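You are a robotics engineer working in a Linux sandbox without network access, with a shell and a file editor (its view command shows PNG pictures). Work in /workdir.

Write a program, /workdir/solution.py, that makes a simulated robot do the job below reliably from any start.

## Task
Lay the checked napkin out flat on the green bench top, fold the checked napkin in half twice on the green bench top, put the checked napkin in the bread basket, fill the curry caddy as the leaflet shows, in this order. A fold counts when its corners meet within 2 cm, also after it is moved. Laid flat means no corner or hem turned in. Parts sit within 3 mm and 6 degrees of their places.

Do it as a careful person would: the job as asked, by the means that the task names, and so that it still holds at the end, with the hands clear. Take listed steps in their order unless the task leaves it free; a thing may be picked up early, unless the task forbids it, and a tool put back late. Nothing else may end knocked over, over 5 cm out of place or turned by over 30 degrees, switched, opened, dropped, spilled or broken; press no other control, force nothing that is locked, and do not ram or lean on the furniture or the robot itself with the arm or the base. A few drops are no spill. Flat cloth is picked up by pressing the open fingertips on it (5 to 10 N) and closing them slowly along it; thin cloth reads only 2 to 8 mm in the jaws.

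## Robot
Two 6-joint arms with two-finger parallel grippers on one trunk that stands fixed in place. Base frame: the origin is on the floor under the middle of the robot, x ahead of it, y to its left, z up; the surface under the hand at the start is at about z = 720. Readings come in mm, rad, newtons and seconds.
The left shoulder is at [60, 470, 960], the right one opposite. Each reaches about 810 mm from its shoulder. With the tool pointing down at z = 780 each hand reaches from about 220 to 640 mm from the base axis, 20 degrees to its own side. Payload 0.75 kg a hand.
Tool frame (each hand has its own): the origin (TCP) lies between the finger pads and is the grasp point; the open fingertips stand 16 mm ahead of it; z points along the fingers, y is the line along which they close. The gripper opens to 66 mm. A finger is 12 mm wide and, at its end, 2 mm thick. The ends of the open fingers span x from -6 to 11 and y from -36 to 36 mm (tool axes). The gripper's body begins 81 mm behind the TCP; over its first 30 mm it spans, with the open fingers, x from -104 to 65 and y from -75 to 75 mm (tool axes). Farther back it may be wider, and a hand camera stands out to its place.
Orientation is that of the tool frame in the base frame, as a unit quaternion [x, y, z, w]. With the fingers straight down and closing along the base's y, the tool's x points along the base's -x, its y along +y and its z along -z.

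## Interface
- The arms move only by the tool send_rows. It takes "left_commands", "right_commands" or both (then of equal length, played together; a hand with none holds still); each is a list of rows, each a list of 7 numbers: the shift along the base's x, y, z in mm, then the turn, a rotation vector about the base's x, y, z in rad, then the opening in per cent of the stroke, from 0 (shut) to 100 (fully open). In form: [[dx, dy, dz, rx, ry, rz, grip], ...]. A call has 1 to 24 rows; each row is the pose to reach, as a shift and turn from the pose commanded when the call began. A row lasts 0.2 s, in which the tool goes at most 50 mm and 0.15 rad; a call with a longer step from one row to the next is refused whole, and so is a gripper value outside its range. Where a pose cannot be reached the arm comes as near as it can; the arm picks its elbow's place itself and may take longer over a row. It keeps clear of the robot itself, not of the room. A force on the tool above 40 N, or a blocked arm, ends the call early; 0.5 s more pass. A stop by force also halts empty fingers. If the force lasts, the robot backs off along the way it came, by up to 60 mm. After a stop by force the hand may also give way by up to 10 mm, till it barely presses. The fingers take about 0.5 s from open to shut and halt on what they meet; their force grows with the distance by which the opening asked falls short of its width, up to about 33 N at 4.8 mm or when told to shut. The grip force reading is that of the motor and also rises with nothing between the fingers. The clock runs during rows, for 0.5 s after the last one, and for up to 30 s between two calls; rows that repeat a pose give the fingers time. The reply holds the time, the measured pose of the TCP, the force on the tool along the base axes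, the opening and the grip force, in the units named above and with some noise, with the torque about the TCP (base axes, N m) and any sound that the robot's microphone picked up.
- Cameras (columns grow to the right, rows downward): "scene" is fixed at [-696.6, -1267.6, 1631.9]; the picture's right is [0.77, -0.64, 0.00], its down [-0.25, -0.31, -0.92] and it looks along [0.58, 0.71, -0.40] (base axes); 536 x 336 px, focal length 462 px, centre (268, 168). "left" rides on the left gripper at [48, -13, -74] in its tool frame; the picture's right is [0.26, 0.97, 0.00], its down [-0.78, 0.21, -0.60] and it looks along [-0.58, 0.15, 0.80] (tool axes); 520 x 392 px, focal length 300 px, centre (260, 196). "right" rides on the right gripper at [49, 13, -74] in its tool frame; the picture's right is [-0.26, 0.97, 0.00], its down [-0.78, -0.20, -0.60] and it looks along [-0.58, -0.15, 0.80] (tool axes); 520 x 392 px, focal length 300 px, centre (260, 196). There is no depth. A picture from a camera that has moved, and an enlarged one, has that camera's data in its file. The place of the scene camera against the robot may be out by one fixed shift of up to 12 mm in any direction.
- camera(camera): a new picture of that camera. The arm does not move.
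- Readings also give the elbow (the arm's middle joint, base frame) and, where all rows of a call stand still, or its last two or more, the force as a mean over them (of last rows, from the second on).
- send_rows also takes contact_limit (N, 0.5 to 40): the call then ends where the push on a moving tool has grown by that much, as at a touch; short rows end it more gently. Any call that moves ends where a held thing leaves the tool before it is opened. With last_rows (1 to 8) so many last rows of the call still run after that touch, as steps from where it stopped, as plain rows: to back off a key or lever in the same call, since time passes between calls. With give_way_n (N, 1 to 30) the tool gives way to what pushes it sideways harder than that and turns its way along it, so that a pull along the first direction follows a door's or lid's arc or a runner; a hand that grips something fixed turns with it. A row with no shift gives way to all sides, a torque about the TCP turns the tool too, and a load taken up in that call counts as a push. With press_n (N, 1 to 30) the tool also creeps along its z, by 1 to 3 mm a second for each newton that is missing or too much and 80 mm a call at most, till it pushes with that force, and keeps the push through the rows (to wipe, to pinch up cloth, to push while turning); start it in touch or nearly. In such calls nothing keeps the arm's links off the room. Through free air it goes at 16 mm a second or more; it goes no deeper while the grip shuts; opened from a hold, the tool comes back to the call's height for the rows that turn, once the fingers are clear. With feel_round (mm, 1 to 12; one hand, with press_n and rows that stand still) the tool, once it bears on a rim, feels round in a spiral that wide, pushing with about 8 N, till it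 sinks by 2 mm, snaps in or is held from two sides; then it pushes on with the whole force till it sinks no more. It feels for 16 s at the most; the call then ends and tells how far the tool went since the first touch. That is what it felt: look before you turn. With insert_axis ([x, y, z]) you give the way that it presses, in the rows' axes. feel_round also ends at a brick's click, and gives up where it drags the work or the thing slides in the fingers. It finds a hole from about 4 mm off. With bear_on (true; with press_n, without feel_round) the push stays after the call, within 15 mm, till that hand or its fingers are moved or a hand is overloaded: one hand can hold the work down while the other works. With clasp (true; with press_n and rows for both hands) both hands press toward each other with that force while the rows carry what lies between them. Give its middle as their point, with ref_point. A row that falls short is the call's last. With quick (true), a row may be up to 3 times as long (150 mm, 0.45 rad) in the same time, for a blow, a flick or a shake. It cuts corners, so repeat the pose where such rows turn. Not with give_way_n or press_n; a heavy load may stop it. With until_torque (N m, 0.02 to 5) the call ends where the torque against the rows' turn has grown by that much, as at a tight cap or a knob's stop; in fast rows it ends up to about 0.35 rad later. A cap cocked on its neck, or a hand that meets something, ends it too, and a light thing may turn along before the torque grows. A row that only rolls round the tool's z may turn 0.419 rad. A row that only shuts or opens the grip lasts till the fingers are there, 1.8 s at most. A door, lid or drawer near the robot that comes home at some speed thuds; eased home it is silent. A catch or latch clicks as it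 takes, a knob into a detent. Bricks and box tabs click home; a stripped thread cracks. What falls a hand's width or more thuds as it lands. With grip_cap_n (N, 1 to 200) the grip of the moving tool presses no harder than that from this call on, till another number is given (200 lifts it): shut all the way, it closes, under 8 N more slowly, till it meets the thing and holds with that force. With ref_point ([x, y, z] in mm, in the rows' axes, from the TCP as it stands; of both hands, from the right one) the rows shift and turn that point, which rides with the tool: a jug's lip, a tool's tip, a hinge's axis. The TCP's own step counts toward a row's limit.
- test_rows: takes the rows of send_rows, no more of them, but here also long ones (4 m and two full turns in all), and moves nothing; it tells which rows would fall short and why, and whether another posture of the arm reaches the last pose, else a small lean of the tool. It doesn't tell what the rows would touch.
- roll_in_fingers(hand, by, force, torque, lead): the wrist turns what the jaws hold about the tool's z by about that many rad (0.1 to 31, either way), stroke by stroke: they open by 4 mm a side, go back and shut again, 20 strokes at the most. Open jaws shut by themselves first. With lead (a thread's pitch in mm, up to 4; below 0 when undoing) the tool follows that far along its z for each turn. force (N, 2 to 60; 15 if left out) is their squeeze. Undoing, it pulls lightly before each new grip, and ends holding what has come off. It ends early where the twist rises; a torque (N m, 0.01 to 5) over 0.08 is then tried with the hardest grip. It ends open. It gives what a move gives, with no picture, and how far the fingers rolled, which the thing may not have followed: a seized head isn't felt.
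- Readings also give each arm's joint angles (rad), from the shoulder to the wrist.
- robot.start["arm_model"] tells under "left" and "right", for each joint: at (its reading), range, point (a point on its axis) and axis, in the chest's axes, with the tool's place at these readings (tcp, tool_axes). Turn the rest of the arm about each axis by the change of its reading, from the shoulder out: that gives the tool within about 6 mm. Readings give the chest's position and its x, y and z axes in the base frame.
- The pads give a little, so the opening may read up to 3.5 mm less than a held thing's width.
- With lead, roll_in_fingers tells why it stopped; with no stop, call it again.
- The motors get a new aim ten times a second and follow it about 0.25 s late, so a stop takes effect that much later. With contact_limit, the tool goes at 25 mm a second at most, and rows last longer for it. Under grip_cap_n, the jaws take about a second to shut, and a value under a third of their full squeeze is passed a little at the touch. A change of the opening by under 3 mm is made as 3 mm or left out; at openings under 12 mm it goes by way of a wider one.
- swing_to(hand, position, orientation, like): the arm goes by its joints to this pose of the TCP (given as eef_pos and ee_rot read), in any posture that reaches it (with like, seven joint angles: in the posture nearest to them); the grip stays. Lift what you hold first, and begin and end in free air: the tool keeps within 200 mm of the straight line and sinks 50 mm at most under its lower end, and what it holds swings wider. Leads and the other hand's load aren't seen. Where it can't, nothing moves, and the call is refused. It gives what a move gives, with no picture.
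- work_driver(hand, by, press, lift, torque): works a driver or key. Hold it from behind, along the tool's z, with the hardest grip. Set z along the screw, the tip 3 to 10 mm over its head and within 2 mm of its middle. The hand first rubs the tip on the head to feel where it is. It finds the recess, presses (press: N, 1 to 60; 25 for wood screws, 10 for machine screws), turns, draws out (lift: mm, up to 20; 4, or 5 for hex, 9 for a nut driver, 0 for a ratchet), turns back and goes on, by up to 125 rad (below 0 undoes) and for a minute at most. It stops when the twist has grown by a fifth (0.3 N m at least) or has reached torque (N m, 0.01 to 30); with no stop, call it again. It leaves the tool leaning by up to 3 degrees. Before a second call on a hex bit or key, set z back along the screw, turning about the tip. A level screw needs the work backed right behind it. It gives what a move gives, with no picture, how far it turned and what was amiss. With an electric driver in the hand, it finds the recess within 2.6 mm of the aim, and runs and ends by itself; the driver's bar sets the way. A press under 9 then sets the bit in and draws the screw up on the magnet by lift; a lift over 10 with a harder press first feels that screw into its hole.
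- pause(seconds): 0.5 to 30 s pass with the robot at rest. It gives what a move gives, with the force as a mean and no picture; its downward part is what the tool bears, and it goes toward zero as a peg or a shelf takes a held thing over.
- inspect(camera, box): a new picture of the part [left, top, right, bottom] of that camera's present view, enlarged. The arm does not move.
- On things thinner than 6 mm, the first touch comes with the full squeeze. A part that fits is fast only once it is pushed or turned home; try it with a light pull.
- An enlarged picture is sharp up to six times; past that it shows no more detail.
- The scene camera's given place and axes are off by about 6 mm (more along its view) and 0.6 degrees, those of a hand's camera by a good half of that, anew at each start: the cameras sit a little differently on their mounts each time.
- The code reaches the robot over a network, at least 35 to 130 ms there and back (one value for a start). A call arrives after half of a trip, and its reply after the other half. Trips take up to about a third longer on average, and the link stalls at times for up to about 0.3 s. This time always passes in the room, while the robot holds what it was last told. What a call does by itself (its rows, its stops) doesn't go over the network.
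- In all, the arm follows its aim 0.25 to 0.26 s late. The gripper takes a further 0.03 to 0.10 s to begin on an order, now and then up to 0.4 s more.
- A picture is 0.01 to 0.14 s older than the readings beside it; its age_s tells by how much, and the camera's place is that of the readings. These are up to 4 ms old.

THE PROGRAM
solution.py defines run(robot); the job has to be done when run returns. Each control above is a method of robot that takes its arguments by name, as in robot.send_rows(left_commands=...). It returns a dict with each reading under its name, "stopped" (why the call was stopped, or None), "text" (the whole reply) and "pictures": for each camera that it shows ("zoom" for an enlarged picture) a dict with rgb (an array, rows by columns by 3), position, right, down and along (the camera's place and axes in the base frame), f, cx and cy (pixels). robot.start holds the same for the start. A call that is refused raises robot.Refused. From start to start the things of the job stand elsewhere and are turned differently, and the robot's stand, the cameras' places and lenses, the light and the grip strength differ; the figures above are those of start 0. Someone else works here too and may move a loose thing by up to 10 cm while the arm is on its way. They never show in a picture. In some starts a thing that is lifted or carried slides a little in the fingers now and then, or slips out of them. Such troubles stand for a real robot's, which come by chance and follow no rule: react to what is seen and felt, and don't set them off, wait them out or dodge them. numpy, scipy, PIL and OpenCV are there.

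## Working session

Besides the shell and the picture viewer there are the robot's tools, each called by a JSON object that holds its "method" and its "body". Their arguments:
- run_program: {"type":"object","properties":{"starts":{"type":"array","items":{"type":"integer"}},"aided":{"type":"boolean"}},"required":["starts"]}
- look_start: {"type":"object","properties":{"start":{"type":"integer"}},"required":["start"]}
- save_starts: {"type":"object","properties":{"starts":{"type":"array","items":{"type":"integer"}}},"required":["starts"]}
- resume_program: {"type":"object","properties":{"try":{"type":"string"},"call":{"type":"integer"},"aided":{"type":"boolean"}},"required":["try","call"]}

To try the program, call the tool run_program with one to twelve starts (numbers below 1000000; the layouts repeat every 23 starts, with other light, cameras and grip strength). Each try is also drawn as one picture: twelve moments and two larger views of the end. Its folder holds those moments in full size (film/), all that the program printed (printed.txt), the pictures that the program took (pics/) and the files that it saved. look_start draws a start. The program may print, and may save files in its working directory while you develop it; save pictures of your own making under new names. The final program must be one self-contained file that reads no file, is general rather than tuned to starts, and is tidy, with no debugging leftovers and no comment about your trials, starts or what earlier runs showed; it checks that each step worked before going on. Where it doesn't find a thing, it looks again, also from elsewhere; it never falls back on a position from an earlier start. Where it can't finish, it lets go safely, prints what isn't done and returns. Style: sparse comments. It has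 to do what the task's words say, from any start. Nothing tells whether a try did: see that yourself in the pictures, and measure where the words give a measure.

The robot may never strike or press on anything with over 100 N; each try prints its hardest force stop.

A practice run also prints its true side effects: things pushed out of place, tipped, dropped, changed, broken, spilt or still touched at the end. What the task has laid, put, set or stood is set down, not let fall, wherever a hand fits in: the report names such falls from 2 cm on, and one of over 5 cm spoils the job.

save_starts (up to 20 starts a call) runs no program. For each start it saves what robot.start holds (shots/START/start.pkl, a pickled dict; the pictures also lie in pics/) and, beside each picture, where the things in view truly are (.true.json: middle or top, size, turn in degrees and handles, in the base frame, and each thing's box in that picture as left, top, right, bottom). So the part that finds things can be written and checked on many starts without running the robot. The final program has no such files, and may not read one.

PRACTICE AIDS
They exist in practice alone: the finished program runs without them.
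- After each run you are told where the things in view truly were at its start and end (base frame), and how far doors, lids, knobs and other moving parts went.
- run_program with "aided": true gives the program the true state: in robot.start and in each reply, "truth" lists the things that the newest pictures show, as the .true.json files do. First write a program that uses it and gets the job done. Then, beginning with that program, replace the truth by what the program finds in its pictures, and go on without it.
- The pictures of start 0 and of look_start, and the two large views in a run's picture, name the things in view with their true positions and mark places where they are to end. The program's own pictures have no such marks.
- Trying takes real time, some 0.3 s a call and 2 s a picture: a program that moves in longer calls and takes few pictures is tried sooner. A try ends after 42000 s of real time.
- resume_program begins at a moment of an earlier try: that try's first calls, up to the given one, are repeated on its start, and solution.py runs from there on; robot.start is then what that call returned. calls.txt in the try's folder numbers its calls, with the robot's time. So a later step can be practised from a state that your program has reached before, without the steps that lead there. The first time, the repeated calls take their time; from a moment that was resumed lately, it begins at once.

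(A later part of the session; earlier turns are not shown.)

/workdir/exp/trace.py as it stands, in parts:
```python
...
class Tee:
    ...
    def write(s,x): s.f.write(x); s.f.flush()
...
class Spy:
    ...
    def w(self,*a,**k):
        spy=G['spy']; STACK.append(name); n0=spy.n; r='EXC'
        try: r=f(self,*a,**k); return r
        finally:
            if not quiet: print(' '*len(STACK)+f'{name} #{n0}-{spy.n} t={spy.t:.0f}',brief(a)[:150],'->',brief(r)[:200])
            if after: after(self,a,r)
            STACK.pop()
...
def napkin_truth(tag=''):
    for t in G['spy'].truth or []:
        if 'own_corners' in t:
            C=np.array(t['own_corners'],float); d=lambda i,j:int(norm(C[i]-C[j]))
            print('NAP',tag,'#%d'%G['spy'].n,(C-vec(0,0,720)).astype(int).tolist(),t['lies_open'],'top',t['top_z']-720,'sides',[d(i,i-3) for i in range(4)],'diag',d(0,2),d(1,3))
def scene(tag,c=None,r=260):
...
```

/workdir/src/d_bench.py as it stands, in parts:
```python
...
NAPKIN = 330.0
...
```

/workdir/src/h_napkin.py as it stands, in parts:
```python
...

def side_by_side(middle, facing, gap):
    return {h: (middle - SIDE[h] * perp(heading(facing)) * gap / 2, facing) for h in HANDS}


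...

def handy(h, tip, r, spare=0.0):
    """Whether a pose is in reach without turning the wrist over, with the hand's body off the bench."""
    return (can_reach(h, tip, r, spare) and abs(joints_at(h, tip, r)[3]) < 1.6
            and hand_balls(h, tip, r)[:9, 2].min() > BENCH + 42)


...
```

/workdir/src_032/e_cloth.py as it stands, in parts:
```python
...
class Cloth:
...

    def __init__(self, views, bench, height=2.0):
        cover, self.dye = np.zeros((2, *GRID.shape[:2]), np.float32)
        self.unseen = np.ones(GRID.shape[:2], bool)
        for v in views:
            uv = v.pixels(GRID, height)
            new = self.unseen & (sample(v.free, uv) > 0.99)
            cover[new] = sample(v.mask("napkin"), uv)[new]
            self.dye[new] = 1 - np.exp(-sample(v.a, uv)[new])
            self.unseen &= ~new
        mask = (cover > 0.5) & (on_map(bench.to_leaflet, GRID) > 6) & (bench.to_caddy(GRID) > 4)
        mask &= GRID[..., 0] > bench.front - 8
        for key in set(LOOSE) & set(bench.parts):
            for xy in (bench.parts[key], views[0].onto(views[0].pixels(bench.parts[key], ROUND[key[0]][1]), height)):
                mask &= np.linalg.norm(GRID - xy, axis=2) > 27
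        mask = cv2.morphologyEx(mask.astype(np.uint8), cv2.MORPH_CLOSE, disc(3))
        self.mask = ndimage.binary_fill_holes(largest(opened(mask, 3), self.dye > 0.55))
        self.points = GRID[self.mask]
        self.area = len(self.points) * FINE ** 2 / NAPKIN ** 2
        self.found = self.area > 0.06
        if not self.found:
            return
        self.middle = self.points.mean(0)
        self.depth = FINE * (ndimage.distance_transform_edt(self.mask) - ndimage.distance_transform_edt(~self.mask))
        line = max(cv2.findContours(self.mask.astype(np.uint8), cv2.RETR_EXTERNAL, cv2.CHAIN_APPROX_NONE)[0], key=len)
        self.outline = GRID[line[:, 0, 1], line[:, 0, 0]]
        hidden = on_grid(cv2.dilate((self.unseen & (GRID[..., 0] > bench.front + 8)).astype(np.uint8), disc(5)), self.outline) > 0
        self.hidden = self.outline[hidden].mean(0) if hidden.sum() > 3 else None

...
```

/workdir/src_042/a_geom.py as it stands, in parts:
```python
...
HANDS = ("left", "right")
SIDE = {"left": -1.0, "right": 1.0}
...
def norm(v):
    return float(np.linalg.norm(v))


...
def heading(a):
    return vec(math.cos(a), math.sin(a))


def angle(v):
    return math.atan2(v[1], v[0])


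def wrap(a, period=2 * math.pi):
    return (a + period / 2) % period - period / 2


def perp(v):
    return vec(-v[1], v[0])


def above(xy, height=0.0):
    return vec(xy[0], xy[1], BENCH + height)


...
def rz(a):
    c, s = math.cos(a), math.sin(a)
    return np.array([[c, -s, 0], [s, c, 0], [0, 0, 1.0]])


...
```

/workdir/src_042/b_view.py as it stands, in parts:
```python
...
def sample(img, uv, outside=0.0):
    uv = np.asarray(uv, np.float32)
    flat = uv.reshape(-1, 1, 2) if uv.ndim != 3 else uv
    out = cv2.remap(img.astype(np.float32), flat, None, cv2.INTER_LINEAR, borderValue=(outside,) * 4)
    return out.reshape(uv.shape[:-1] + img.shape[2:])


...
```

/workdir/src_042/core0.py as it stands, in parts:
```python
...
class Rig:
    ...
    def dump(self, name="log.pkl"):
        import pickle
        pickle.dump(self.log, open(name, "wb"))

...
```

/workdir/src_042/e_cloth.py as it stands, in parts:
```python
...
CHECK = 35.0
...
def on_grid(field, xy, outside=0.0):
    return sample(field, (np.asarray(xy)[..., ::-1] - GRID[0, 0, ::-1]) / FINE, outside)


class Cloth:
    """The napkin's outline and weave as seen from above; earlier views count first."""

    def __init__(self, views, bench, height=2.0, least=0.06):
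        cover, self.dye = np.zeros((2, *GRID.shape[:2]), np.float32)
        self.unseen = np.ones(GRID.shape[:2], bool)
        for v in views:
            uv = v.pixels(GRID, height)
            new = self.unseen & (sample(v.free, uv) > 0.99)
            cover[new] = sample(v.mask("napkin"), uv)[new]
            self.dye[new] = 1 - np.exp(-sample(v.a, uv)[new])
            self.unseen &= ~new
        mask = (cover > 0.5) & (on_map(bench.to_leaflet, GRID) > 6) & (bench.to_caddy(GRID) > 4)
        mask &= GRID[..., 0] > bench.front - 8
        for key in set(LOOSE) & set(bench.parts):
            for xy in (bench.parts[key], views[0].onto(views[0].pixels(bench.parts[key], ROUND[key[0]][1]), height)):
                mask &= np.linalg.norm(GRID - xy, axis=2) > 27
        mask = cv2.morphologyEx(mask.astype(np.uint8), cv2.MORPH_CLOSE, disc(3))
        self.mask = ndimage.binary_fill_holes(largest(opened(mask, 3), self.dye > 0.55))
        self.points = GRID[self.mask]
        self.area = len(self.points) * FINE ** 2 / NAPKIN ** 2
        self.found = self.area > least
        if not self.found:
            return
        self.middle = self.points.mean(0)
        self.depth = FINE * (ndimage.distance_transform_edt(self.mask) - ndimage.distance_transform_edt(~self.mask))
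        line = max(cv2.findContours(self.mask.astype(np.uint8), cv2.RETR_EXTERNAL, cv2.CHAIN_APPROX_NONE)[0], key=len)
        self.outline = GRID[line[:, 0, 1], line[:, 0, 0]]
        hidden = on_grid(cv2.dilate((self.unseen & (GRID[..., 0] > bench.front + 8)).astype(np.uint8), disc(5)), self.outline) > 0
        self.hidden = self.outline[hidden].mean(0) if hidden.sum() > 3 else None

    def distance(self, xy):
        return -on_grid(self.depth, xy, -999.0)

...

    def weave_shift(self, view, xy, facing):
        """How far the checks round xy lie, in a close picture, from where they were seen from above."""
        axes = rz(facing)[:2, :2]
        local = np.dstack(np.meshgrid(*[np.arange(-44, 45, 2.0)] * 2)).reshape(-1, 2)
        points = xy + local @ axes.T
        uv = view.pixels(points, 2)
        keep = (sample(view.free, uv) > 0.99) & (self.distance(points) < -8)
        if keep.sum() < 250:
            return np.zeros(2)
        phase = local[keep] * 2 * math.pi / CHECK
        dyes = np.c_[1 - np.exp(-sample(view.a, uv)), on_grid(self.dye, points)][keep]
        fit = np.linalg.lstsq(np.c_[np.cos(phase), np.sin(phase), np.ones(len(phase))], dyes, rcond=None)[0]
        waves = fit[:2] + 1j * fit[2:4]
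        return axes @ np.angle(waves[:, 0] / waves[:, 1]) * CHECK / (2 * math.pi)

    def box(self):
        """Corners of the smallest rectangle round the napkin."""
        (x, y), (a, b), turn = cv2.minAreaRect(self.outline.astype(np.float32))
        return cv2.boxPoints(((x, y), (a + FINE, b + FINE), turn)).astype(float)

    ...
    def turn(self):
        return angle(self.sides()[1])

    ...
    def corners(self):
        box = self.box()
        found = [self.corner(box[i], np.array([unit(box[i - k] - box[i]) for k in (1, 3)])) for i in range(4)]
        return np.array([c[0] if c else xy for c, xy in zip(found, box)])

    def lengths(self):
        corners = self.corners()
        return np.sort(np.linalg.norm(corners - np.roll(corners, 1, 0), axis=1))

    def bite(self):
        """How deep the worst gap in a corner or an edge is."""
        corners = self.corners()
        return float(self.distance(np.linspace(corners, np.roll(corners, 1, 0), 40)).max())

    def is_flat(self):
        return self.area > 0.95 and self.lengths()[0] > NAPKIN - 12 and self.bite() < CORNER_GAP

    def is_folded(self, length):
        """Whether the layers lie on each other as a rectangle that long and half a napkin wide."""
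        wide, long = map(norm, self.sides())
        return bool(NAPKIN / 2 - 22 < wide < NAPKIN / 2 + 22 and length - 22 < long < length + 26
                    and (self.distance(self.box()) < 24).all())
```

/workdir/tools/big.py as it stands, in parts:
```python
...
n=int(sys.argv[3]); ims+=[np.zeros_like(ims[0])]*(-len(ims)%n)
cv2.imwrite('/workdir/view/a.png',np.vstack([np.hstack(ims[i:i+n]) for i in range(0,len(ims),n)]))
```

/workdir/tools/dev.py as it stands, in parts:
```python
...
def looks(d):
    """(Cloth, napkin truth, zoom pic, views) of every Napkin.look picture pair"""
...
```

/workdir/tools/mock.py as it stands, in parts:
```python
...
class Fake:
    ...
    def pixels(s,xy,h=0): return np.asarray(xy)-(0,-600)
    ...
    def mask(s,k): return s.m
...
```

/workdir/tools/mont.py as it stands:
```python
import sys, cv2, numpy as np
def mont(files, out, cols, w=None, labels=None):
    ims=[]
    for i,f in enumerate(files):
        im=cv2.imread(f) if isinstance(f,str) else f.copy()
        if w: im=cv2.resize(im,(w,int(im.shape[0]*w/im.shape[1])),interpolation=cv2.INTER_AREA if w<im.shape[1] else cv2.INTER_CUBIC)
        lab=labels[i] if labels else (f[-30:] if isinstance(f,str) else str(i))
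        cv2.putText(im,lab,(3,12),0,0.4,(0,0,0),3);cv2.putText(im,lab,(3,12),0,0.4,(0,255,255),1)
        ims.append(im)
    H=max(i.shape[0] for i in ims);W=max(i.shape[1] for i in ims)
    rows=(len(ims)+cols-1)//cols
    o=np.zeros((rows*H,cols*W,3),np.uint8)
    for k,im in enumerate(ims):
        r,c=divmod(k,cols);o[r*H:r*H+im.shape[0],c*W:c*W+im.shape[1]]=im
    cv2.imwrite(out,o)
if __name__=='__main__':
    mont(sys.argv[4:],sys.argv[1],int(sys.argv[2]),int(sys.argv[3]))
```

```bash
cd /workdir; cat tools/dev.py | head -60; for s in 0 1 2 3 4 6 7 9 10 13 18 21; do awk -v s=$s '/NAP look/{a=$0} /weave_shift/{w=w" "$NF_; ws=ws"\n"$0} /spots/{sp=$0} /^    touch/{t=$0} /^    up/{u=$0} /NAP up/{up=$0; W=ws; ws=""} /first_fold/{print "== " s; print substr(a,1,110); print W; print sp; print t; print u; print substr(up,1,110)}' runs/044_start$s/log.txt | grep -v '^$' | sed 's/ *weave_shift.*->/ws/' | cut -c1-190; done
```

```text
import sys,pickle,glob,os,time,json
sys.path.insert(0,'/workdir/tools')
from mont import mont
for _f in sorted(glob.glob('/workdir/src/[a-z]_*.py')): exec(compile(open(_f).read(),_f,'exec'))
np.set_printoptions(precision=2,suppress=True,linewidth=200)
def truth_parts(truth):
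    o={}
    for t in truth:
        n=t['name'].split()
        if n[-1] in('pot','lid'): o[n[-1],n[0]]=np.array(t['centre'][:2])
        if t['name']=='bread basket': o['basket']=np.r_[t['centre'][:2],math.radians(t['yaw'])]
        if n[-1]=='caddy':
            for k,c in enumerate(COLOURS): o['ring',c]=np.array(t['centre'][:2])+(k-1)*72*heading(math.radians(t['yaw']))
    return o
def bgr(p): return np.asarray(p['rgb'])[...,::-1].astype(np.uint8).copy()

def load(path):
    L=pickle.load(open(path,'rb'))
    for p in L:
        if 'jpg' in p: p['rgb']=cv2.imdecode(p.pop('jpg'),1)
    return L
def run_state(d):
    S=load(d+'/state.pkl'); arms={h:Arm(h) for h in HANDS}
    for h in HANDS: arms[h].x=S['x'][h]
    b=Bench.__new__(Bench); b.__dict__=S['bench']; return arms,b
def looks(d):
    """(Cloth, napkin truth, zoom pic, views) of every Napkin.look picture pair"""
    arms,b=run_state(d); L=load(d+'/log.pkl'); out=[]
    for p,q in zip(L,L[1:]):
        if p['cam']=='left' and p['tag'].endswith('look') and p['f']<310 and q['f']>310 and q['cam']=='left':
            w=View(arms['left'],p); z=View(arms['left'],q,w.tint); T=[t for t in q['truth'] or [] if 'own_corners' in t]
            out.append((Cloth([z,w],b),T[0] if T else None,q,[z,w]))
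    return out
== 1
NAP look #137 [[260, 173, 1], [263, -156, 8], [589, -169, 3], [595, 162, 1]] 0.99 top 8.0 sides [329, 326, 331
ws [-0.4  0.5]
ws [ 0.6 -3.9]
     spots {left:([424.7 148. ] -0.02) right:([ 418.9 -139.9] -0.02)} leans {left:-0.00 right:-0.00} floor {left:-1.60 right:0.77}
    touch l [424.6 145.7   0.4] F[ 2.3 -1.8 11.1] o59.6 r [ 422.2 -138.8    2.8] F[ 1.4  0.1 11.9] o60.1
    up l [421.3 146.6  29.1] F[ 2.5 -1.2 -2. ] o1.8 r [ 418.  -141.2   29.2] F[ 1.9  1.8 -3. ] o2.0
NAP up #149 [[277, 174, 1], [281, -156, 8], [566, -166, 3], [567, 166, 1]] 0.88 top 41.0 sides [330, 285, 332,
== 1
NAP look #281 [[596, -149, 1], [609, 179, 6], [277, 201, 4], [263, -130, 1]] 0.99 top 9.0 sides [328, 332, 331
ws [-0.3 -0.2]
ws [ 0.7 -3.2]
     spots {left:([439.4 171.9] -0.05) right:([ 424.8 -115.7] -0.05)} leans {left:-0.00 right:-0.00} floor {left:-1.46 right:0.49}
    touch l [440.6 171.8   0.5] F[ 1.7 -0.4  9.9] o59.4 r [ 427.6 -119.     2.5] F[ 0.  -0.1 10.8] o60.3
    up l [436.9 172.5  28.7] F[ 2.3 -2.  -2.3] o2.0 r [ 424.5 -121.2   28.9] F[ 1.7  1.3 -2.3] o1.8
NAP up #293 [[572, -149, 1], [583, 180, 6], [295, 198, 4], [283, -132, 1]] 0.87 top 41.0 sides [329, 288, 330,
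== 3
NAP look #224 [[266, 213, 1], [248, -115, 11], [576, -136, 1], [587, 196, 13]] 0.97 top 13.0 sides [328, 328, 
ws [ 0.2 -0.5]
ws [-0.9 -2.2]
     spots {left:([422.  190.2] -0.04) right:([410.7 -97.6] -0.04)} leans {left:-0.00 right:-0.00} floor {left:-1.25 right:-0.02}
    touch l [421.9 186.6   0.8] F[ 1.8 -1.4 10. ] o60.0 r [410.1 -94.3   2. ] F[ 1.3  2.6 10.7] o60.0
    up l [417.9 188.7  28.9] F[ 0.3  0.2 -2.8] o1.9 r [404.7 -97.2  27.5] F[ 1.2  2.1 -2.6] o1.9
NAP up #236 [[294, 219, 1], [261, -110, 10], [546, -145, 1], [578, 186, 17]] 0.87 top 41.0 sides [330, 287, 33
== 6
NAP look #185 [[566, 179, 3], [243, 195, 1], [223, -141, 3], [553, -147, 1]] 0.99 top 9.0 sides [323, 336, 330
ws [-0.2 -0.4]
ws [ 0.4 -3.4]
     spots {left:([405.  163.3] -0.06) right:([ 388.7 -124.3] -0.06)} leans {left:-0.00 right:-0.00} floor {left:-0.48 right:-0.93}
    touch l [408.1 162.9   1.5] F[ 4.  -4.  10.6] o59.7 r [ 389.3 -122.1    1.1] F[ 2.3  2.2 13. ] o59.3
    up l [405.3 165.2  30.7] F[ 2.4 -2.7 -3. ] o1.9 r [ 384.1 -125.9   26. ] F[ 1.6  1.  -2.6] o1.7
NAP up #197 [[546, 175, 4], [265, 194, 1], [238, -139, 5], [524, -154, 1]] 0.88 top 45.0 sides [281, 334, 286,
== 7
NAP look #260 [[240, 98, 1], [563, 98, 1], [554, -234, 3], [228, -226, 1]] 0.98 top 10.0 sides [323, 332, 326,
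ws [-0.6  1. ]
ws [-1.1 -5.1]
     spots {left:([404.   78.2] -0.04) right:([ 392.6 -209.6] -0.04)} leans {left:-0.00 right:-0.00} floor {left:-2.03 right:-2.81}
    touch l [406.4  78.7  -0. ] F[ 0.2 -2.6 12.5] o59.8 r [ 388.6 -212.9   -0.8] F[0.9 0.4 9.3] o60.1
    up l [403.6  81.1  27.2] F[ 1.7 -3.6 -1.7] o1.9 r [ 388.  -213.4   29.7] F[ 2.5  0.6 -2.1] o1.9
NAP up #272 [[261, 111, 1], [526, 109, 1], [529, -225, 1], [244, -221, 1]] 0.84 top 49.0 sides [265, 334, 285,
== 9
NAP look #317 [[249, -156, 1], [581, -160, 5], [585, 168, 3], [260, 173, 12]] 1.0 top 12.0 sides [332, 328, 32
ws [0.1 0.8]
ws [ 0.8 -2.2]
     spots {left:([423.5 159. ] 0.00) right:([ 423.5 -129. ] 0.00)} leans {left:-0.00 right:-0.00} floor {left:-2.21 right:0.47}
    touch l [424.3 161.   -0.2] F[-0.2 -1.  10. ] o60.0 r [ 427.4 -129.9    2.5] F[ 0.4  0.4 10.2] o59.8
    up l [422.6 163.5  28.7] F[ 1.5 -1.4 -1.6] o1.9 r [ 423.6 -131.8   28.3] F[ 3.4  2.8 -2.3] o10.6
NAP up #329 [[267, -157, 1], [544, -164, 5], [556, 168, 8], [278, 172, 12]] 0.86 top 46.0 sides [277, 332, 278
== 10
NAP look #145 [[248, -161, 1], [561, -149, 9], [563, 174, 1], [233, 166, 1]] 0.98 top 11.0 sides [313, 323, 33
ws [-1.6  1. ]
ws [ 0.9 -0.9]
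     spots {left:([401.  156.5] 0.00) right:([ 401.  -131.5] 0.00)} leans {left:-0.00 right:-0.00} floor {left:-3.58 right:1.08}
    touch l [400.3 155.6  -1.6] F[ 1.  -1.2 11.2] o59.7 r [ 402.4 -129.5    3.1] F[ 3.9  2.7 11.8] o59.2
    up l [397.9 157.2  26.5] F[ 1.3 -0.8 -2.6] o1.9 r [ 398.5 -132.5   28.7] F[ 0.  -1.5 -2.2] o2.1
NAP up #157 [[261, -165, 2], [522, -151, 9], [525, 174, 1], [242, 163, 1]] 0.84 top 47.0 sides [261, 325, 283,
== 18
NAP look #129 [[268, -128, 1], [563, -144, 3], [581, 181, 2], [252, 204, 1]] 0.95 top 17.0 sides [295, 325, 32
ws [-0.   2.2]
ws [ 1.2 -2.2]
     spots {left:([417.  173.5] -0.03) right:([ 408.8 -114.4] -0.03)} leans {left:-0.00 right:-0.00} floor {left:-2.12 right:-0.55}
    touch l [415.4 173.1  -0.1] F[ 0.5 -0.1  9.5] o59.6 r [ 411.  -114.6    1.4] F[ 4.   2.8 12. ] o59.8
    up l [412.6 173.9  28.3] F[ 1.4 -0.6 -2.8] o2.0 r [ 406.9 -116.    30.1] F[ 2.3  3.  -3.2] o1.8
NAP up #141 [[278, -126, 1], [524, -150, 3], [555, 179, 1], [272, 208, 1]] 0.83 top 46.0 sides [247, 330, 284,
== 18
NAP look #244 [[257, -120, 1], [590, -130, 4], [605, 192, 7], [275, 217, 1]] 0.99 top 9.0 sides [333, 322, 331
ws [0.8 2.6]
ws [ 1.6 -1.3]
     spots {left:([436.5 183.4] -0.04) right:([ 424.  -104.3] -0.04)} leans {left:-0.00 right:-0.00} floor {left:-2.08 right:-0.52}
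    touch l [435.8 183.   -0.1] F[-0.7  0.1 10.5] o59.4 r [ 425.  -101.1    1.5] F[ 0.6  0.1 11.2] o59.8
    up l [432.9 183.5  28.1] F[ 2.9 -2.5 -2.3] o1.8 r [ 419.4 -105.2   25.6] F[ 1.1  1.2 -2.9] o2.0
NAP up #256 [[289, -132, 1], [577, -126, 5], [575, 205, 5], [286, 206, 1]] 0.89 top 41.0 sides [288, 331, 289,
== 18
NAP look #376 [[593, -135, 4], [266, -118, 1], [275, 215, 1], [600, 192, 15]] 1.0 top 15.0 sides [327, 333, 32
ws [0.5 2.1]
ws [ 1.5 -1.9]
     spots {left:([438.  185.1] -0.04) right:([ 426.  -102.6] -0.04)} leans {left:-0.00 right:-0.00} floor {left:-1.99 right:-0.56}
    touch l [438.5 184.5   0. ] F[ 4.4 -2.4 10.7] o59.6 r [ 425.  -100.3    1.4] F[ 0.8  1.4 11.2] o60.1
    up l [432.7 186.9  27.8] F[ 0.1 -0.9 -2.9] o0.0 r [ 421.4 -103.1   28. ] F[ 2.2  2.7 -2.8] o10.3
NAP up #388 [[563, -148, 3], [292, -128, 1], [278, 206, 1], [594, 181, 15]] 0.91 top 44.0 sides [271, 334, 317
== 21
NAP look #174 [[260, 187, 1], [259, -148, 1], [593, -152, 1], [594, 182, 1]] 1.0 top 7.0 sides [335, 334, 334,
ws [-0.4  1.9]
ws [ 0.8 -1.6]
     spots {left:([418.5 163. ] 0.00) right:([ 418.5 -125. ] 0.00)} leans {left:-0.00 right:-0.00} floor {left:-4.98 right:0.05}
    touch l [420.5 163.3  -3. ] F[ 2.5 -1.1 12.1] o59.7 r [ 420.1 -124.2    2. ] F[ 2.9  1.7 11.5] o59.4
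    up l [416.8 165.9  24.1] F[ 0.2 -0.7 -2.4] o2.0 r [ 416.9 -126.8   29.5] F[ 1.4  1.4 -2.1] o2.0
NAP up #186 [[277, 188, 1], [277, -147, 1], [565, -151, 1], [566, 184, 1]] 0.89 top 43.0 sides [335, 288, 335,
```

```bash
cd /workdir; cat > tools/tex.py <<'E'
import sys; sys.path.insert(0,'/workdir/tools')
from dev import *
out=[];ims=[]
for s in (0,1,2,3,4,6,7,9,10,13,18,21):
    for c,T,q,v in looks('runs/044_start%d'%s):
        if not c.found or c.area<0.93: continue
        C=np.array(T['own_corners'],float); sides=[norm(C[i]-C[i-3]) for i in range(4)]
        print(s,q['n'],'open',T['lies_open'],'z',(C[:,2]-720).astype(int),'top',T['top_z']-720,'true',np.sort(sides).round(),'| area %.2f'%c.area,c.lengths().round(),'bite %.0f'%c.bite(),c.is_flat(),'hid' if c.hidden is not None else '')
        out.append((s,q['n'],c,T))
pickle.dump([(s,n,c.dye,c.mask,c.corners(),T) for s,n,c,T in out],open('/tmp/flat.pkl','wb'))
for s,n,c,T in out:
    if T['lies_open']<0.97: continue
    C=np.array(T['own_corners'],float)[:,:2]; u,w=np.meshgrid(np.linspace(-.06,1.06,230),np.linspace(-.06,1.06,230)); u=u[...,None];w=w[...,None]
    xy=C[0]*(1-u)*(1-w)+C[1]*u*(1-w)+C[2]*u*w+C[3]*(1-u)*w
    im=(np.clip(on_grid(c.dye,xy),0,1)*255).astype(np.uint8); im=cv2.cvtColor(im,cv2.COLOR_GRAY2BGR); im[on_grid(c.mask.astype(np.float32),xy)<.5]=(60,120,60)
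    im[115,::3]=(0,0,255); im[::3,115]=(0,0,255); cv2.putText(im,'%d#%d %s'%(s,n,'ok' if c.is_flat() else ''),(5,12),0,.45,(0,255,255),1); ims.append(im)
while len(ims)%6: ims.append(ims[0]*0)
cv2.imwrite('view/a.png',np.vstack([np.hstack(ims[i:i+6]) for i in range(0,len(ims),6)]))
E
python3 tools/tex.py
```

```text
0 167 open 0.96 z [6 1 2 8] top 15.0 true [291. 299. 316. 324.] | area 0.99 [330. 333. 335. 338.] bite 32 False 
0 195 open 0.95 z [1 1 1 4] top 15.0 true [292. 299. 303. 334.] | area 0.97 [320. 335. 336. 338.] bite 30 False 
0 222 open 0.98 z [1 1 1 4] top 14.0 true [299. 300. 324. 327.] | area 1.01 [336. 336. 336. 338.] bite 30 False 
0 250 open 0.97 z [1 1 1 4] top 10.0 true [289. 301. 325. 327.] | area 1.01 [334. 334. 336. 338.] bite 31 False hid
0 281 open 0.98 z [1 1 1 3] top 10.0 true [296. 297. 329. 333.] | area 1.01 [334. 336. 336. 336.] bite 33 False 
0 337 open 0.97 z [3 1 6 4] top 12.0 true [299. 304. 319. 329.] | area 1.00 [330. 335. 336. 338.] bite 30 False hid
0 340 open 0.97 z [3 1 6 4] top 12.0 true [299. 304. 319. 329.] | area 0.94 [329. 336. 336. 336.] bite 49 False hid
0 368 open 0.94 z [1 1 1 4] top 17.0 true [299. 303. 305. 330.] | area 0.96 [333. 336. 336. 337.] bite 31 False 
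0 396 open 0.99 z [4 1 1 3] top 8.0 true [300. 303. 327. 330.] | area 1.01 [335. 337. 339. 339.] bite 29 False hid
0 399 open 0.99 z [4 1 1 3] top 8.0 true [300. 303. 327. 330.] | area 0.94 [333. 337. 339. 339.] bite 55 False hid
0 427 open 0.98 z [3 1 6 3] top 9.0 true [296. 299. 330. 331.] | area 1.00 [333. 335. 337. 340.] bite 30 False 
1 137 open 0.99 z [1 8 3 1] top 8.0 true [326. 329. 331. 335.] | area 1.01 [335. 335. 337. 337.] bite 12 True 
1 278 open 0.99 z [1 6 4 1] top 9.0 true [328. 331. 333. 334.] | area 1.02 [336. 337. 338. 339.] bite 9 True hid
2 374 open 0.97 z [ 2  1  4 13] top 16.0 true [281. 297. 328. 330.] | area 0.99 [333. 334. 335. 340.] bite 40 False hid
3 140 open 0.94 z [ 1  7  1 26] top 26.0 true [284. 301. 324. 326.] | area 0.97 [320. 333. 333. 337.] bite 32 False hid
3 163 open 0.94 z [ 1  7  1 26] top 26.0 true [284. 301. 324. 326.] | area 0.94 [320. 333. 333. 335.] bite 32 False hid
3 194 open 0.93 z [ 1  2  1 32] top 32.0 true [290. 311. 312. 331.] | area 0.95 [322. 333. 336. 338.] bite 30 False hid
3 224 open 0.97 z [ 1 11  1 13] top 13.0 true [322. 329. 329. 332.] | area 1.00 [332. 335. 338. 341.] bite 9 True 
3 408 open 0.91 z [ 1  5  1 16] top 24.0 true [246. 298. 312. 334.] | area 0.93 [309. 322. 330. 336.] bite 27 False hid
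4 133 open 0.92 z [1 1 1 1] top 16.0 true [265. 282. 324. 329.] | area 0.95 [316. 321. 331. 334.] bite 35 False hid
4 194 open 1.0 z [ 1 13  1  1] top 13.0 true [319. 321. 334. 336.] | area 1.02 [334. 338. 340. 342.] bite 15 False hid
4 225 open 0.97 z [ 5 13  1  1] top 13.0 true [309. 323. 328. 331.] | area 1.00 [326. 336. 336. 337.] bite 16 False hid
4 256 open 0.98 z [ 1 15  1  1] top 15.0 true [316. 319. 334. 337.] | area 1.02 [337. 338. 339. 340.] bite 16 False 
4 311 open 1.0 z [ 1 12  1  1] top 12.0 true [323. 325. 334. 335.] | area 1.03 [337. 338. 338. 339.] bite 13 False hid
4 373 open 1.0 z [ 2 13  1  1] top 13.0 true [323. 324. 335. 336.] | area 1.03 [339. 339. 339. 340.] bite 14 False hid
4 404 open 0.94 z [ 3 12  1  2] top 18.0 true [275. 324. 331. 332.] | area 0.97 [308. 334. 338. 343.] bite 14 False hid
6 106 open 0.97 z [5 1 9 1] top 13.0 true [307. 318. 320. 325.] | area 1.00 [329. 332. 334. 339.] bite 18 False 
6 126 open 0.97 z [2 1 8 1] top 13.0 true [306. 316. 316. 331.] | area 0.99 [331. 332. 335. 336.] bite 19 False 
6 154 open 0.93 z [1 1 3 1] top 21.0 true [256. 307. 318. 332.] | area 0.95 [299. 330. 335. 339.] bite 19 False 
6 182 open 0.99 z [3 1 3 1] top 9.0 true [323. 326. 330. 337.] | area 1.02 [335. 335. 336. 343.] bite 10 True hid
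7 232 open 0.92 z [1 1 1 1] top 16.0 true [291. 325. 330. 334.] | area 0.94 [300. 334. 334. 338.] bite 18 False 
7 260 open 0.98 z [1 1 3 1] top 10.0 true [323. 324. 326. 332.] | area 1.00 [329. 333. 335. 338.] bite 11 True 
9 206 open 0.99 z [ 1  6  7 10] top 11.0 true [322. 322. 324. 332.] | area 1.01 [334. 336. 336. 336.] bite 14 False 
9 234 open 0.97 z [ 1  7  9 11] top 13.0 true [318. 326. 326. 327.] | area 1.01 [334. 334. 335. 343.] bite 13 False 
9 262 open 0.96 z [ 1  4  1 11] top 23.0 true [282. 327. 328. 333.] | area 0.97 [302. 334. 340. 340.] bite 16 False 
9 317 open 1.0 z [ 1  5  3 12] top 12.0 true [325. 328. 329. 332.] | area 1.02 [334. 336. 338. 342.] bite 11 True 
10 145 open 0.98 z [1 9 1 1] top 11.0 true [313. 323. 327. 330.] | area 0.99 [328. 328. 334. 336.] bite 10 True 
10 254 open 0.94 z [ 1 10  1  1] top 18.0 true [296. 304. 326. 330.] | area 0.98 [325. 336. 336. 339.] bite 21 False 
10 274 open 0.94 z [1 9 1 1] top 17.0 true [294. 297. 310. 325.] | area 0.97 [313. 327. 339. 342.] bite 26 False 
10 301 open 0.9 z [ 2 13  1  1] top 27.0 true [275. 311. 318. 324.] | area 0.94 [318. 326. 336. 340.] bite 29 False 
10 385 open 0.99 z [1 7 1 1] top 12.0 true [305. 308. 333. 333.] | area 1.02 [336. 338. 340. 342.] bite 27 False hid
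10 416 open 0.92 z [2 5 1 1] top 15.0 true [280. 307. 320. 322.] | area 0.96 [320. 326. 339. 344.] bite 24 False 
13 140 open 0.92 z [1 2 6 5] top 19.0 true [267. 297. 329. 331.] | area 0.95 [312. 325. 334. 339.] bite 34 False 
13 167 open 0.91 z [ 1 21  6 16] top 23.0 true [304. 309. 315. 325.] | area 0.95 [332. 334. 336. 337.] bite 34 False 
13 194 open 1.0 z [ 1 21  2  7] top 21.0 true [312. 317. 332. 333.] | area 1.03 [338. 338. 339. 342.] bite 18 False hid
13 225 open 0.97 z [ 1 20  1  6] top 20.0 true [310. 319. 326. 332.] | area 1.00 [325. 337. 338. 339.] bite 12 True hid
13 256 open 0.99 z [ 1 19  2  3] top 19.0 true [312. 314. 333. 335.] | area 1.03 [334. 336. 341. 343.] bite 17 False 
13 283 open 0.99 z [ 1 19  2  6] top 19.0 true [315. 319. 327. 331.] | area 1.03 [336. 338. 339. 339.] bite 17 False 
13 311 open 0.92 z [1 8 1 4] top 18.0 true [287. 323. 332. 333.] | area 0.96 [328. 334. 334. 342.] bite 29 False 
18 129 open 0.95 z [1 3 2 1] top 17.0 true [295. 325. 330. 332.] | area 0.98 [319. 331. 334. 340.] bite 12 True 
18 244 open 0.99 z [1 4 7 1] top 9.0 true [322. 331. 333. 337.] | area 1.02 [335. 337. 338. 343.] bite 10 True 
18 349 open 0.97 z [ 5  1  1 17] top 17.0 true [296. 303. 323. 325.] | area 1.01 [332. 335. 336. 340.] bite 31 False 
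18 376 open 1.0 z [ 4  1  1 15] top 15.0 true [326. 327. 327. 333.] | area 1.02 [333. 337. 339. 339.] bite 8 True 
18 395 open 0.9 z [ 3  1  1 15] top 33.0 true [266. 317. 330. 335.] | area 0.93 [287. 327. 341. 343.] bite 15 False 
21 118 open 0.92 z [1 1 1 1] top 16.0 true [279. 317. 325. 330.] | area 0.94 [307. 330. 333. 338.] bite 15 False 
21 174 open 1.0 z [1 1 1 1] top 7.0 true [334. 334. 334. 335.] | area 1.03 [336. 338. 338. 338.] bite 7 True 
```

View /workdir/view/a.png

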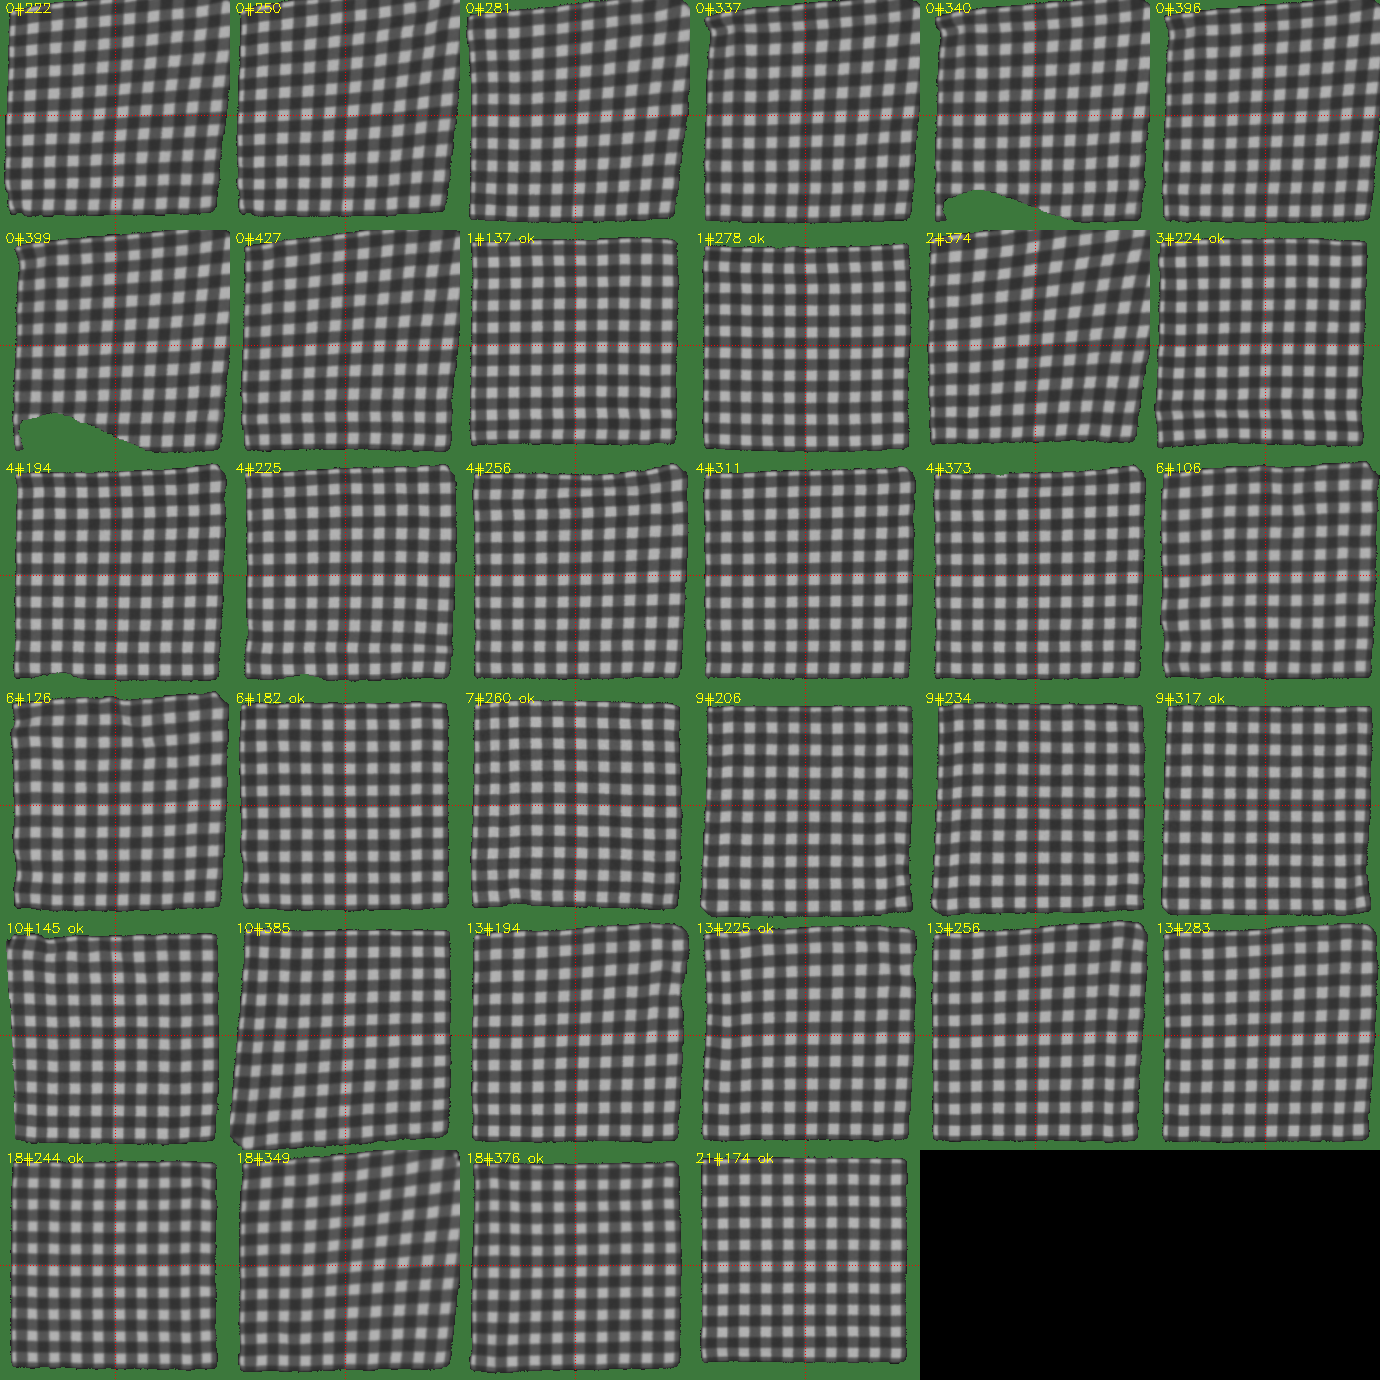

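```bash
cd /workdir; cp -r src src_044
python3 - <<'E'
import re
p='/workdir/src/e_cloth.py'; s=open(p).read()
old=s[s.index("    def weave_shift"):s.index("    def box(self)")]
new='''    def patch(self, xy, facing):
        """Points of the cloth round xy, along and across `facing` and on the bench."""
        local = np.dstack(np.meshgrid(*[np.arange(-44, 45, 2.0)] * 2)).reshape(-1, 2)
        points = xy + local @ rz(facing)[:2, :2].T
        keep = self.distance(points) < -8
        return local[keep], points[keep]

    def weave_shift(self, view, xy, facing):
        """How far the checks round xy lie, in a close picture, from where they were seen from above."""
        local, points = self.patch(xy, facing)
        uv = view.pixels(points, 2)
        keep = sample(view.free, uv) > 0.99
        if keep.sum() < 250:
            return np.zeros(2)
        near, far = [stripes(local[keep], dye[keep]) for dye in (1 - np.exp(-sample(view.a, uv)), on_grid(self.dye, points))]
        return rz(facing)[:2, :2] @ np.angle(near / far) * CHECK / (2 * math.pi)

    def midline(self, facing, gap):
        """Spots that far apart on the line that halves the napkin across `facing`; it runs along a stripe's edge."""
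        corners = self.corners()
        corners = corners[np.argsort(corners @ perp(heading(facing)))]
        middle, facing, _ = between(corners[2:].mean(0), corners[:2].mean(0))
        spots = side_by_side(middle, facing, gap)
        waves = {h: stripes(local, on_grid(self.dye, points))[0] for h in HANDS for local, points in [self.patch(*spots[h])]}
        edge = 1j * math.copysign(1, sum(waves.values()).imag)
        return {h: (xy + heading(facing) * np.angle(waves[h] / edge) * CHECK / (2 * math.pi), facing) for h, (xy, _) in spots.items()}

'''
s=s.replace(old,new)
s=s.replace('''class Cloth:
''','''def stripes(local, dye):
    """Strength and phase of the stripes along each axis, as complex numbers."""
    phase = local * 2 * math.pi / CHECK
    fit = np.linalg.lstsq(np.c_[np.cos(phase), np.sin(phase), np.ones(len(phase))], dye, rcond=None)[0]
    return fit[:2] + 1j * fit[2:4]


def side_by_side(middle, facing, gap):
    return {h: (middle - SIDE[h] * perp(heading(facing)) * gap / 2, facing) for h in HANDS}


def between(left, right):
    """The middle, facing and gap of a pair of points."""
    return (left + right) / 2, angle(-perp(left - right)), norm(left - right)


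class Cloth:
''')
s=s.replace(", height=2.0, least=0.06)",", height=2.0)").replace("self.area > least","self.area > 0.06")
open(p,'w').write(s)
p='/workdir/src/h_napkin.py'; s=open(p).read()
s=s.replace(s[s.index("def side_by_side"):s.index("def handy")],"")
open(p,'w').write(s)
E
cat > tools/tex2.py <<'E'
import sys; sys.path.insert(0,'/workdir/tools')
from dev import *
for s in (1,3,4,6,7,9,10,13,18,21):
    for c,T,q,v in looks('runs/044_start%d'%s):
        if not c.found or not ((c.area>0.97 and c.bite()<19) or c.is_folded(NAPKIN)): continue
        C=np.array(T['own_corners'],float)[:,:2]; flat=c.area>.9
        for f in ([wrap(c.turn(),math.pi/2)+k*math.pi/2 for k in (0,1)] if flat else [c.turn()]):
            sp=c.midline(f,288 if flat else 110); a=heading(sp['left'][1]); old=side_by_side(c.corners().mean(0),f,288 if flat else 110)
            if flat:
                K=C[np.argsort(C@perp(a))]; m,ft,_=between(K[2:].mean(0),K[:2].mean(0))
            else: m,ft=C.mean(0),sp['left'][1]
            print(s,q['n'],'flat' if flat else 'half','lengths',c.lengths().round(),'texture-truth',*['%5.1f'%((sp[h][0]-m)@heading(ft)) for h in HANDS],' old-truth',*['%5.1f'%((old[h][0]-m)@heading(ft)) for h in HANDS])
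E
python3 tools/tex2.py
```

```text
1 137 flat lengths [335. 335. 337. 337.] texture-truth  -1.6  -4.2  old-truth  -2.7  -7.2
1 137 flat lengths [335. 335. 337. 337.] texture-truth  -1.0   0.8  old-truth  -0.9   3.7
1 164 half lengths [170. 172. 340. 342.] texture-truth  -0.1  -1.6  old-truth  -0.1  -1.2
1 176 half lengths [172. 172. 343. 344.] texture-truth  -1.4  -3.1  old-truth  -1.7  -2.0
1 278 flat lengths [336. 337. 338. 339.] texture-truth  -3.4  -4.2  old-truth  -2.8  -5.6
1 278 flat lengths [336. 337. 338. 339.] texture-truth   1.2   1.4  old-truth   1.0   4.2
1 308 half lengths [170. 172. 338. 342.] texture-truth  -1.8  -3.1  old-truth  -1.6  -2.3
1 320 half lengths [170. 171. 342. 344.] texture-truth  -3.5  -5.0  old-truth  -3.5  -3.6
3 224 flat lengths [332. 335. 338. 341.] texture-truth   1.2  -1.5  old-truth  -3.9  -2.5
3 224 flat lengths [332. 335. 338. 341.] texture-truth   1.6   8.2  old-truth   3.8   9.4
4 194 flat lengths [334. 338. 340. 342.] texture-truth   3.4   0.5  old-truth   5.0  -1.0
4 194 flat lengths [334. 338. 340. 342.] texture-truth   2.3   9.7  old-truth   3.5   8.5
4 225 flat lengths [326. 336. 336. 337.] texture-truth   0.0  -1.6  old-truth   3.8   0.4
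4 225 flat lengths [326. 336. 336. 337.] texture-truth   4.3  10.0  old-truth   6.1   9.9
4 256 flat lengths [337. 338. 339. 340.] texture-truth   6.6  -0.9  old-truth   5.4  -0.8
4 256 flat lengths [337. 338. 339. 340.] texture-truth   5.0   9.8  old-truth   3.6  10.3
4 311 flat lengths [337. 338. 338. 339.] texture-truth   4.4  -1.1  old-truth   4.6  -1.4
4 311 flat lengths [337. 338. 338. 339.] texture-truth   4.1   8.1  old-truth   3.6   8.1
4 373 flat lengths [339. 339. 339. 340.] texture-truth   4.0  -1.6  old-truth   4.6  -0.5
4 373 flat lengths [339. 339. 339. 340.] texture-truth   4.5   7.9  old-truth   4.4   7.2
6 106 flat lengths [329. 332. 334. 339.] texture-truth   2.4  -7.8  old-truth  -0.1  -8.6
6 106 flat lengths [329. 332. 334. 339.] texture-truth  -9.3  -2.3  old-truth  -7.4  -3.8
6 126 flat lengths [331. 332. 335. 336.] texture-truth  -0.9  -8.1  old-truth   2.3  -8.5
6 126 flat lengths [331. 332. 335. 336.] texture-truth  -9.1  -4.9  old-truth  -8.4  -3.9
6 182 flat lengths [335. 335. 336. 343.] texture-truth   0.8  -1.6  old-truth   1.7  -0.3
6 182 flat lengths [335. 335. 336. 343.] texture-truth  -0.9  -4.1  old-truth   1.4  -5.3
6 213 half lengths [172. 172. 340. 346.] texture-truth  -2.2  -1.9  old-truth  -2.1  -1.5
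6 225 half lengths [172. 172. 342. 346.] texture-truth   1.7   2.0  old-truth   1.3   0.5
7 260 flat lengths [329. 333. 335. 338.] texture-truth   0.4  -0.0  old-truth   3.2   0.9
7 260 flat lengths [329. 333. 335. 338.] texture-truth  -0.0  -2.8  old-truth   4.3  -3.6
7 288 half lengths [175. 183. 340. 347.] texture-truth  -4.8   0.3  old-truth  -0.9  -0.6
7 300 half lengths [174. 183. 342. 350.] texture-truth   0.2   5.0  old-truth   0.9   0.3
9 206 flat lengths [334. 336. 336. 336.] texture-truth   4.1   8.9  old-truth   2.2   7.5
9 206 flat lengths [334. 336. 336. 336.] texture-truth  10.0   9.9  old-truth   9.4   8.5
9 234 flat lengths [334. 334. 335. 343.] texture-truth   3.7   8.2  old-truth   3.9  11.1
9 234 flat lengths [334. 334. 335. 343.] texture-truth   6.9   5.6  old-truth   4.0   7.0
9 317 flat lengths [334. 336. 338. 342.] texture-truth   4.0   8.3  old-truth   1.3   7.8
9 317 flat lengths [334. 336. 338. 342.] texture-truth   7.9   8.9  old-truth   6.8  10.8
9 345 half lengths [174. 174. 344. 348.] texture-truth  11.2  10.3  old-truth   8.9   8.5
9 357 half lengths [172. 174. 345. 351.] texture-truth  -5.9  -7.0  old-truth  -3.8  -4.5
10 145 flat lengths [328. 328. 334. 336.] texture-truth  -2.8  -6.0  old-truth   2.7  -3.0
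10 145 flat lengths [328. 328. 334. 336.] texture-truth   4.6   4.5  old-truth   9.5   0.5
13 194 flat lengths [338. 338. 339. 342.] texture-truth   1.9  12.2  old-truth   0.8  10.5
13 194 flat lengths [338. 338. 339. 342.] texture-truth   4.9  -6.9  old-truth   4.9  -6.4
13 225 flat lengths [325. 337. 338. 339.] texture-truth   2.0   6.5  old-truth   3.6   5.1
13 225 flat lengths [325. 337. 338. 339.] texture-truth   3.8  -4.4  old-truth   1.2  -2.8
13 256 flat lengths [334. 336. 341. 343.] texture-truth   3.5  11.4  old-truth   0.8   7.6
13 256 flat lengths [334. 336. 341. 343.] texture-truth   4.1  -5.7  old-truth   3.3  -6.3
13 283 flat lengths [336. 338. 339. 339.] texture-truth   2.4  10.9  old-truth   0.9   9.7
13 283 flat lengths [336. 338. 339. 339.] texture-truth   4.7  -4.9  old-truth   3.7  -5.4
18 129 flat lengths [319. 331. 334. 340.] texture-truth  -2.3 -14.0  old-truth   0.6  -6.8
18 129 flat lengths [319. 331. 334. 340.] texture-truth  -0.0   1.6  old-truth  -3.8   6.0
18 157 half lengths [173. 187. 346. 356.] texture-truth   8.2   4.4  old-truth   0.6   1.6
18 244 flat lengths [335. 337. 338. 343.] texture-truth   0.0   1.1  old-truth  -2.4  -0.5
18 244 flat lengths [335. 337. 338. 343.] texture-truth  -0.4  -0.6  old-truth  -1.6   1.1
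18 376 flat lengths [333. 337. 339. 339.] texture-truth   1.6  -1.0  old-truth   1.0  -4.0
18 376 flat lengths [333. 337. 339. 339.] texture-truth  -1.0   3.8  old-truth  -0.2   5.5
21 174 flat lengths [336. 338. 338. 338.] texture-truth  -5.4  -5.8  old-truth  -8.4  -7.6
21 174 flat lengths [336. 338. 338. 338.] texture-truth   0.3   1.3  old-truth  -0.3   3.6
21 202 half lengths [170. 172. 340. 342.] texture-truth   2.3   2.0  old-truth   2.1   2.2
21 214 half lengths [171. 172. 342. 343.] texture-truth  -4.5  -5.0  old-truth  -4.3  -3.7
```

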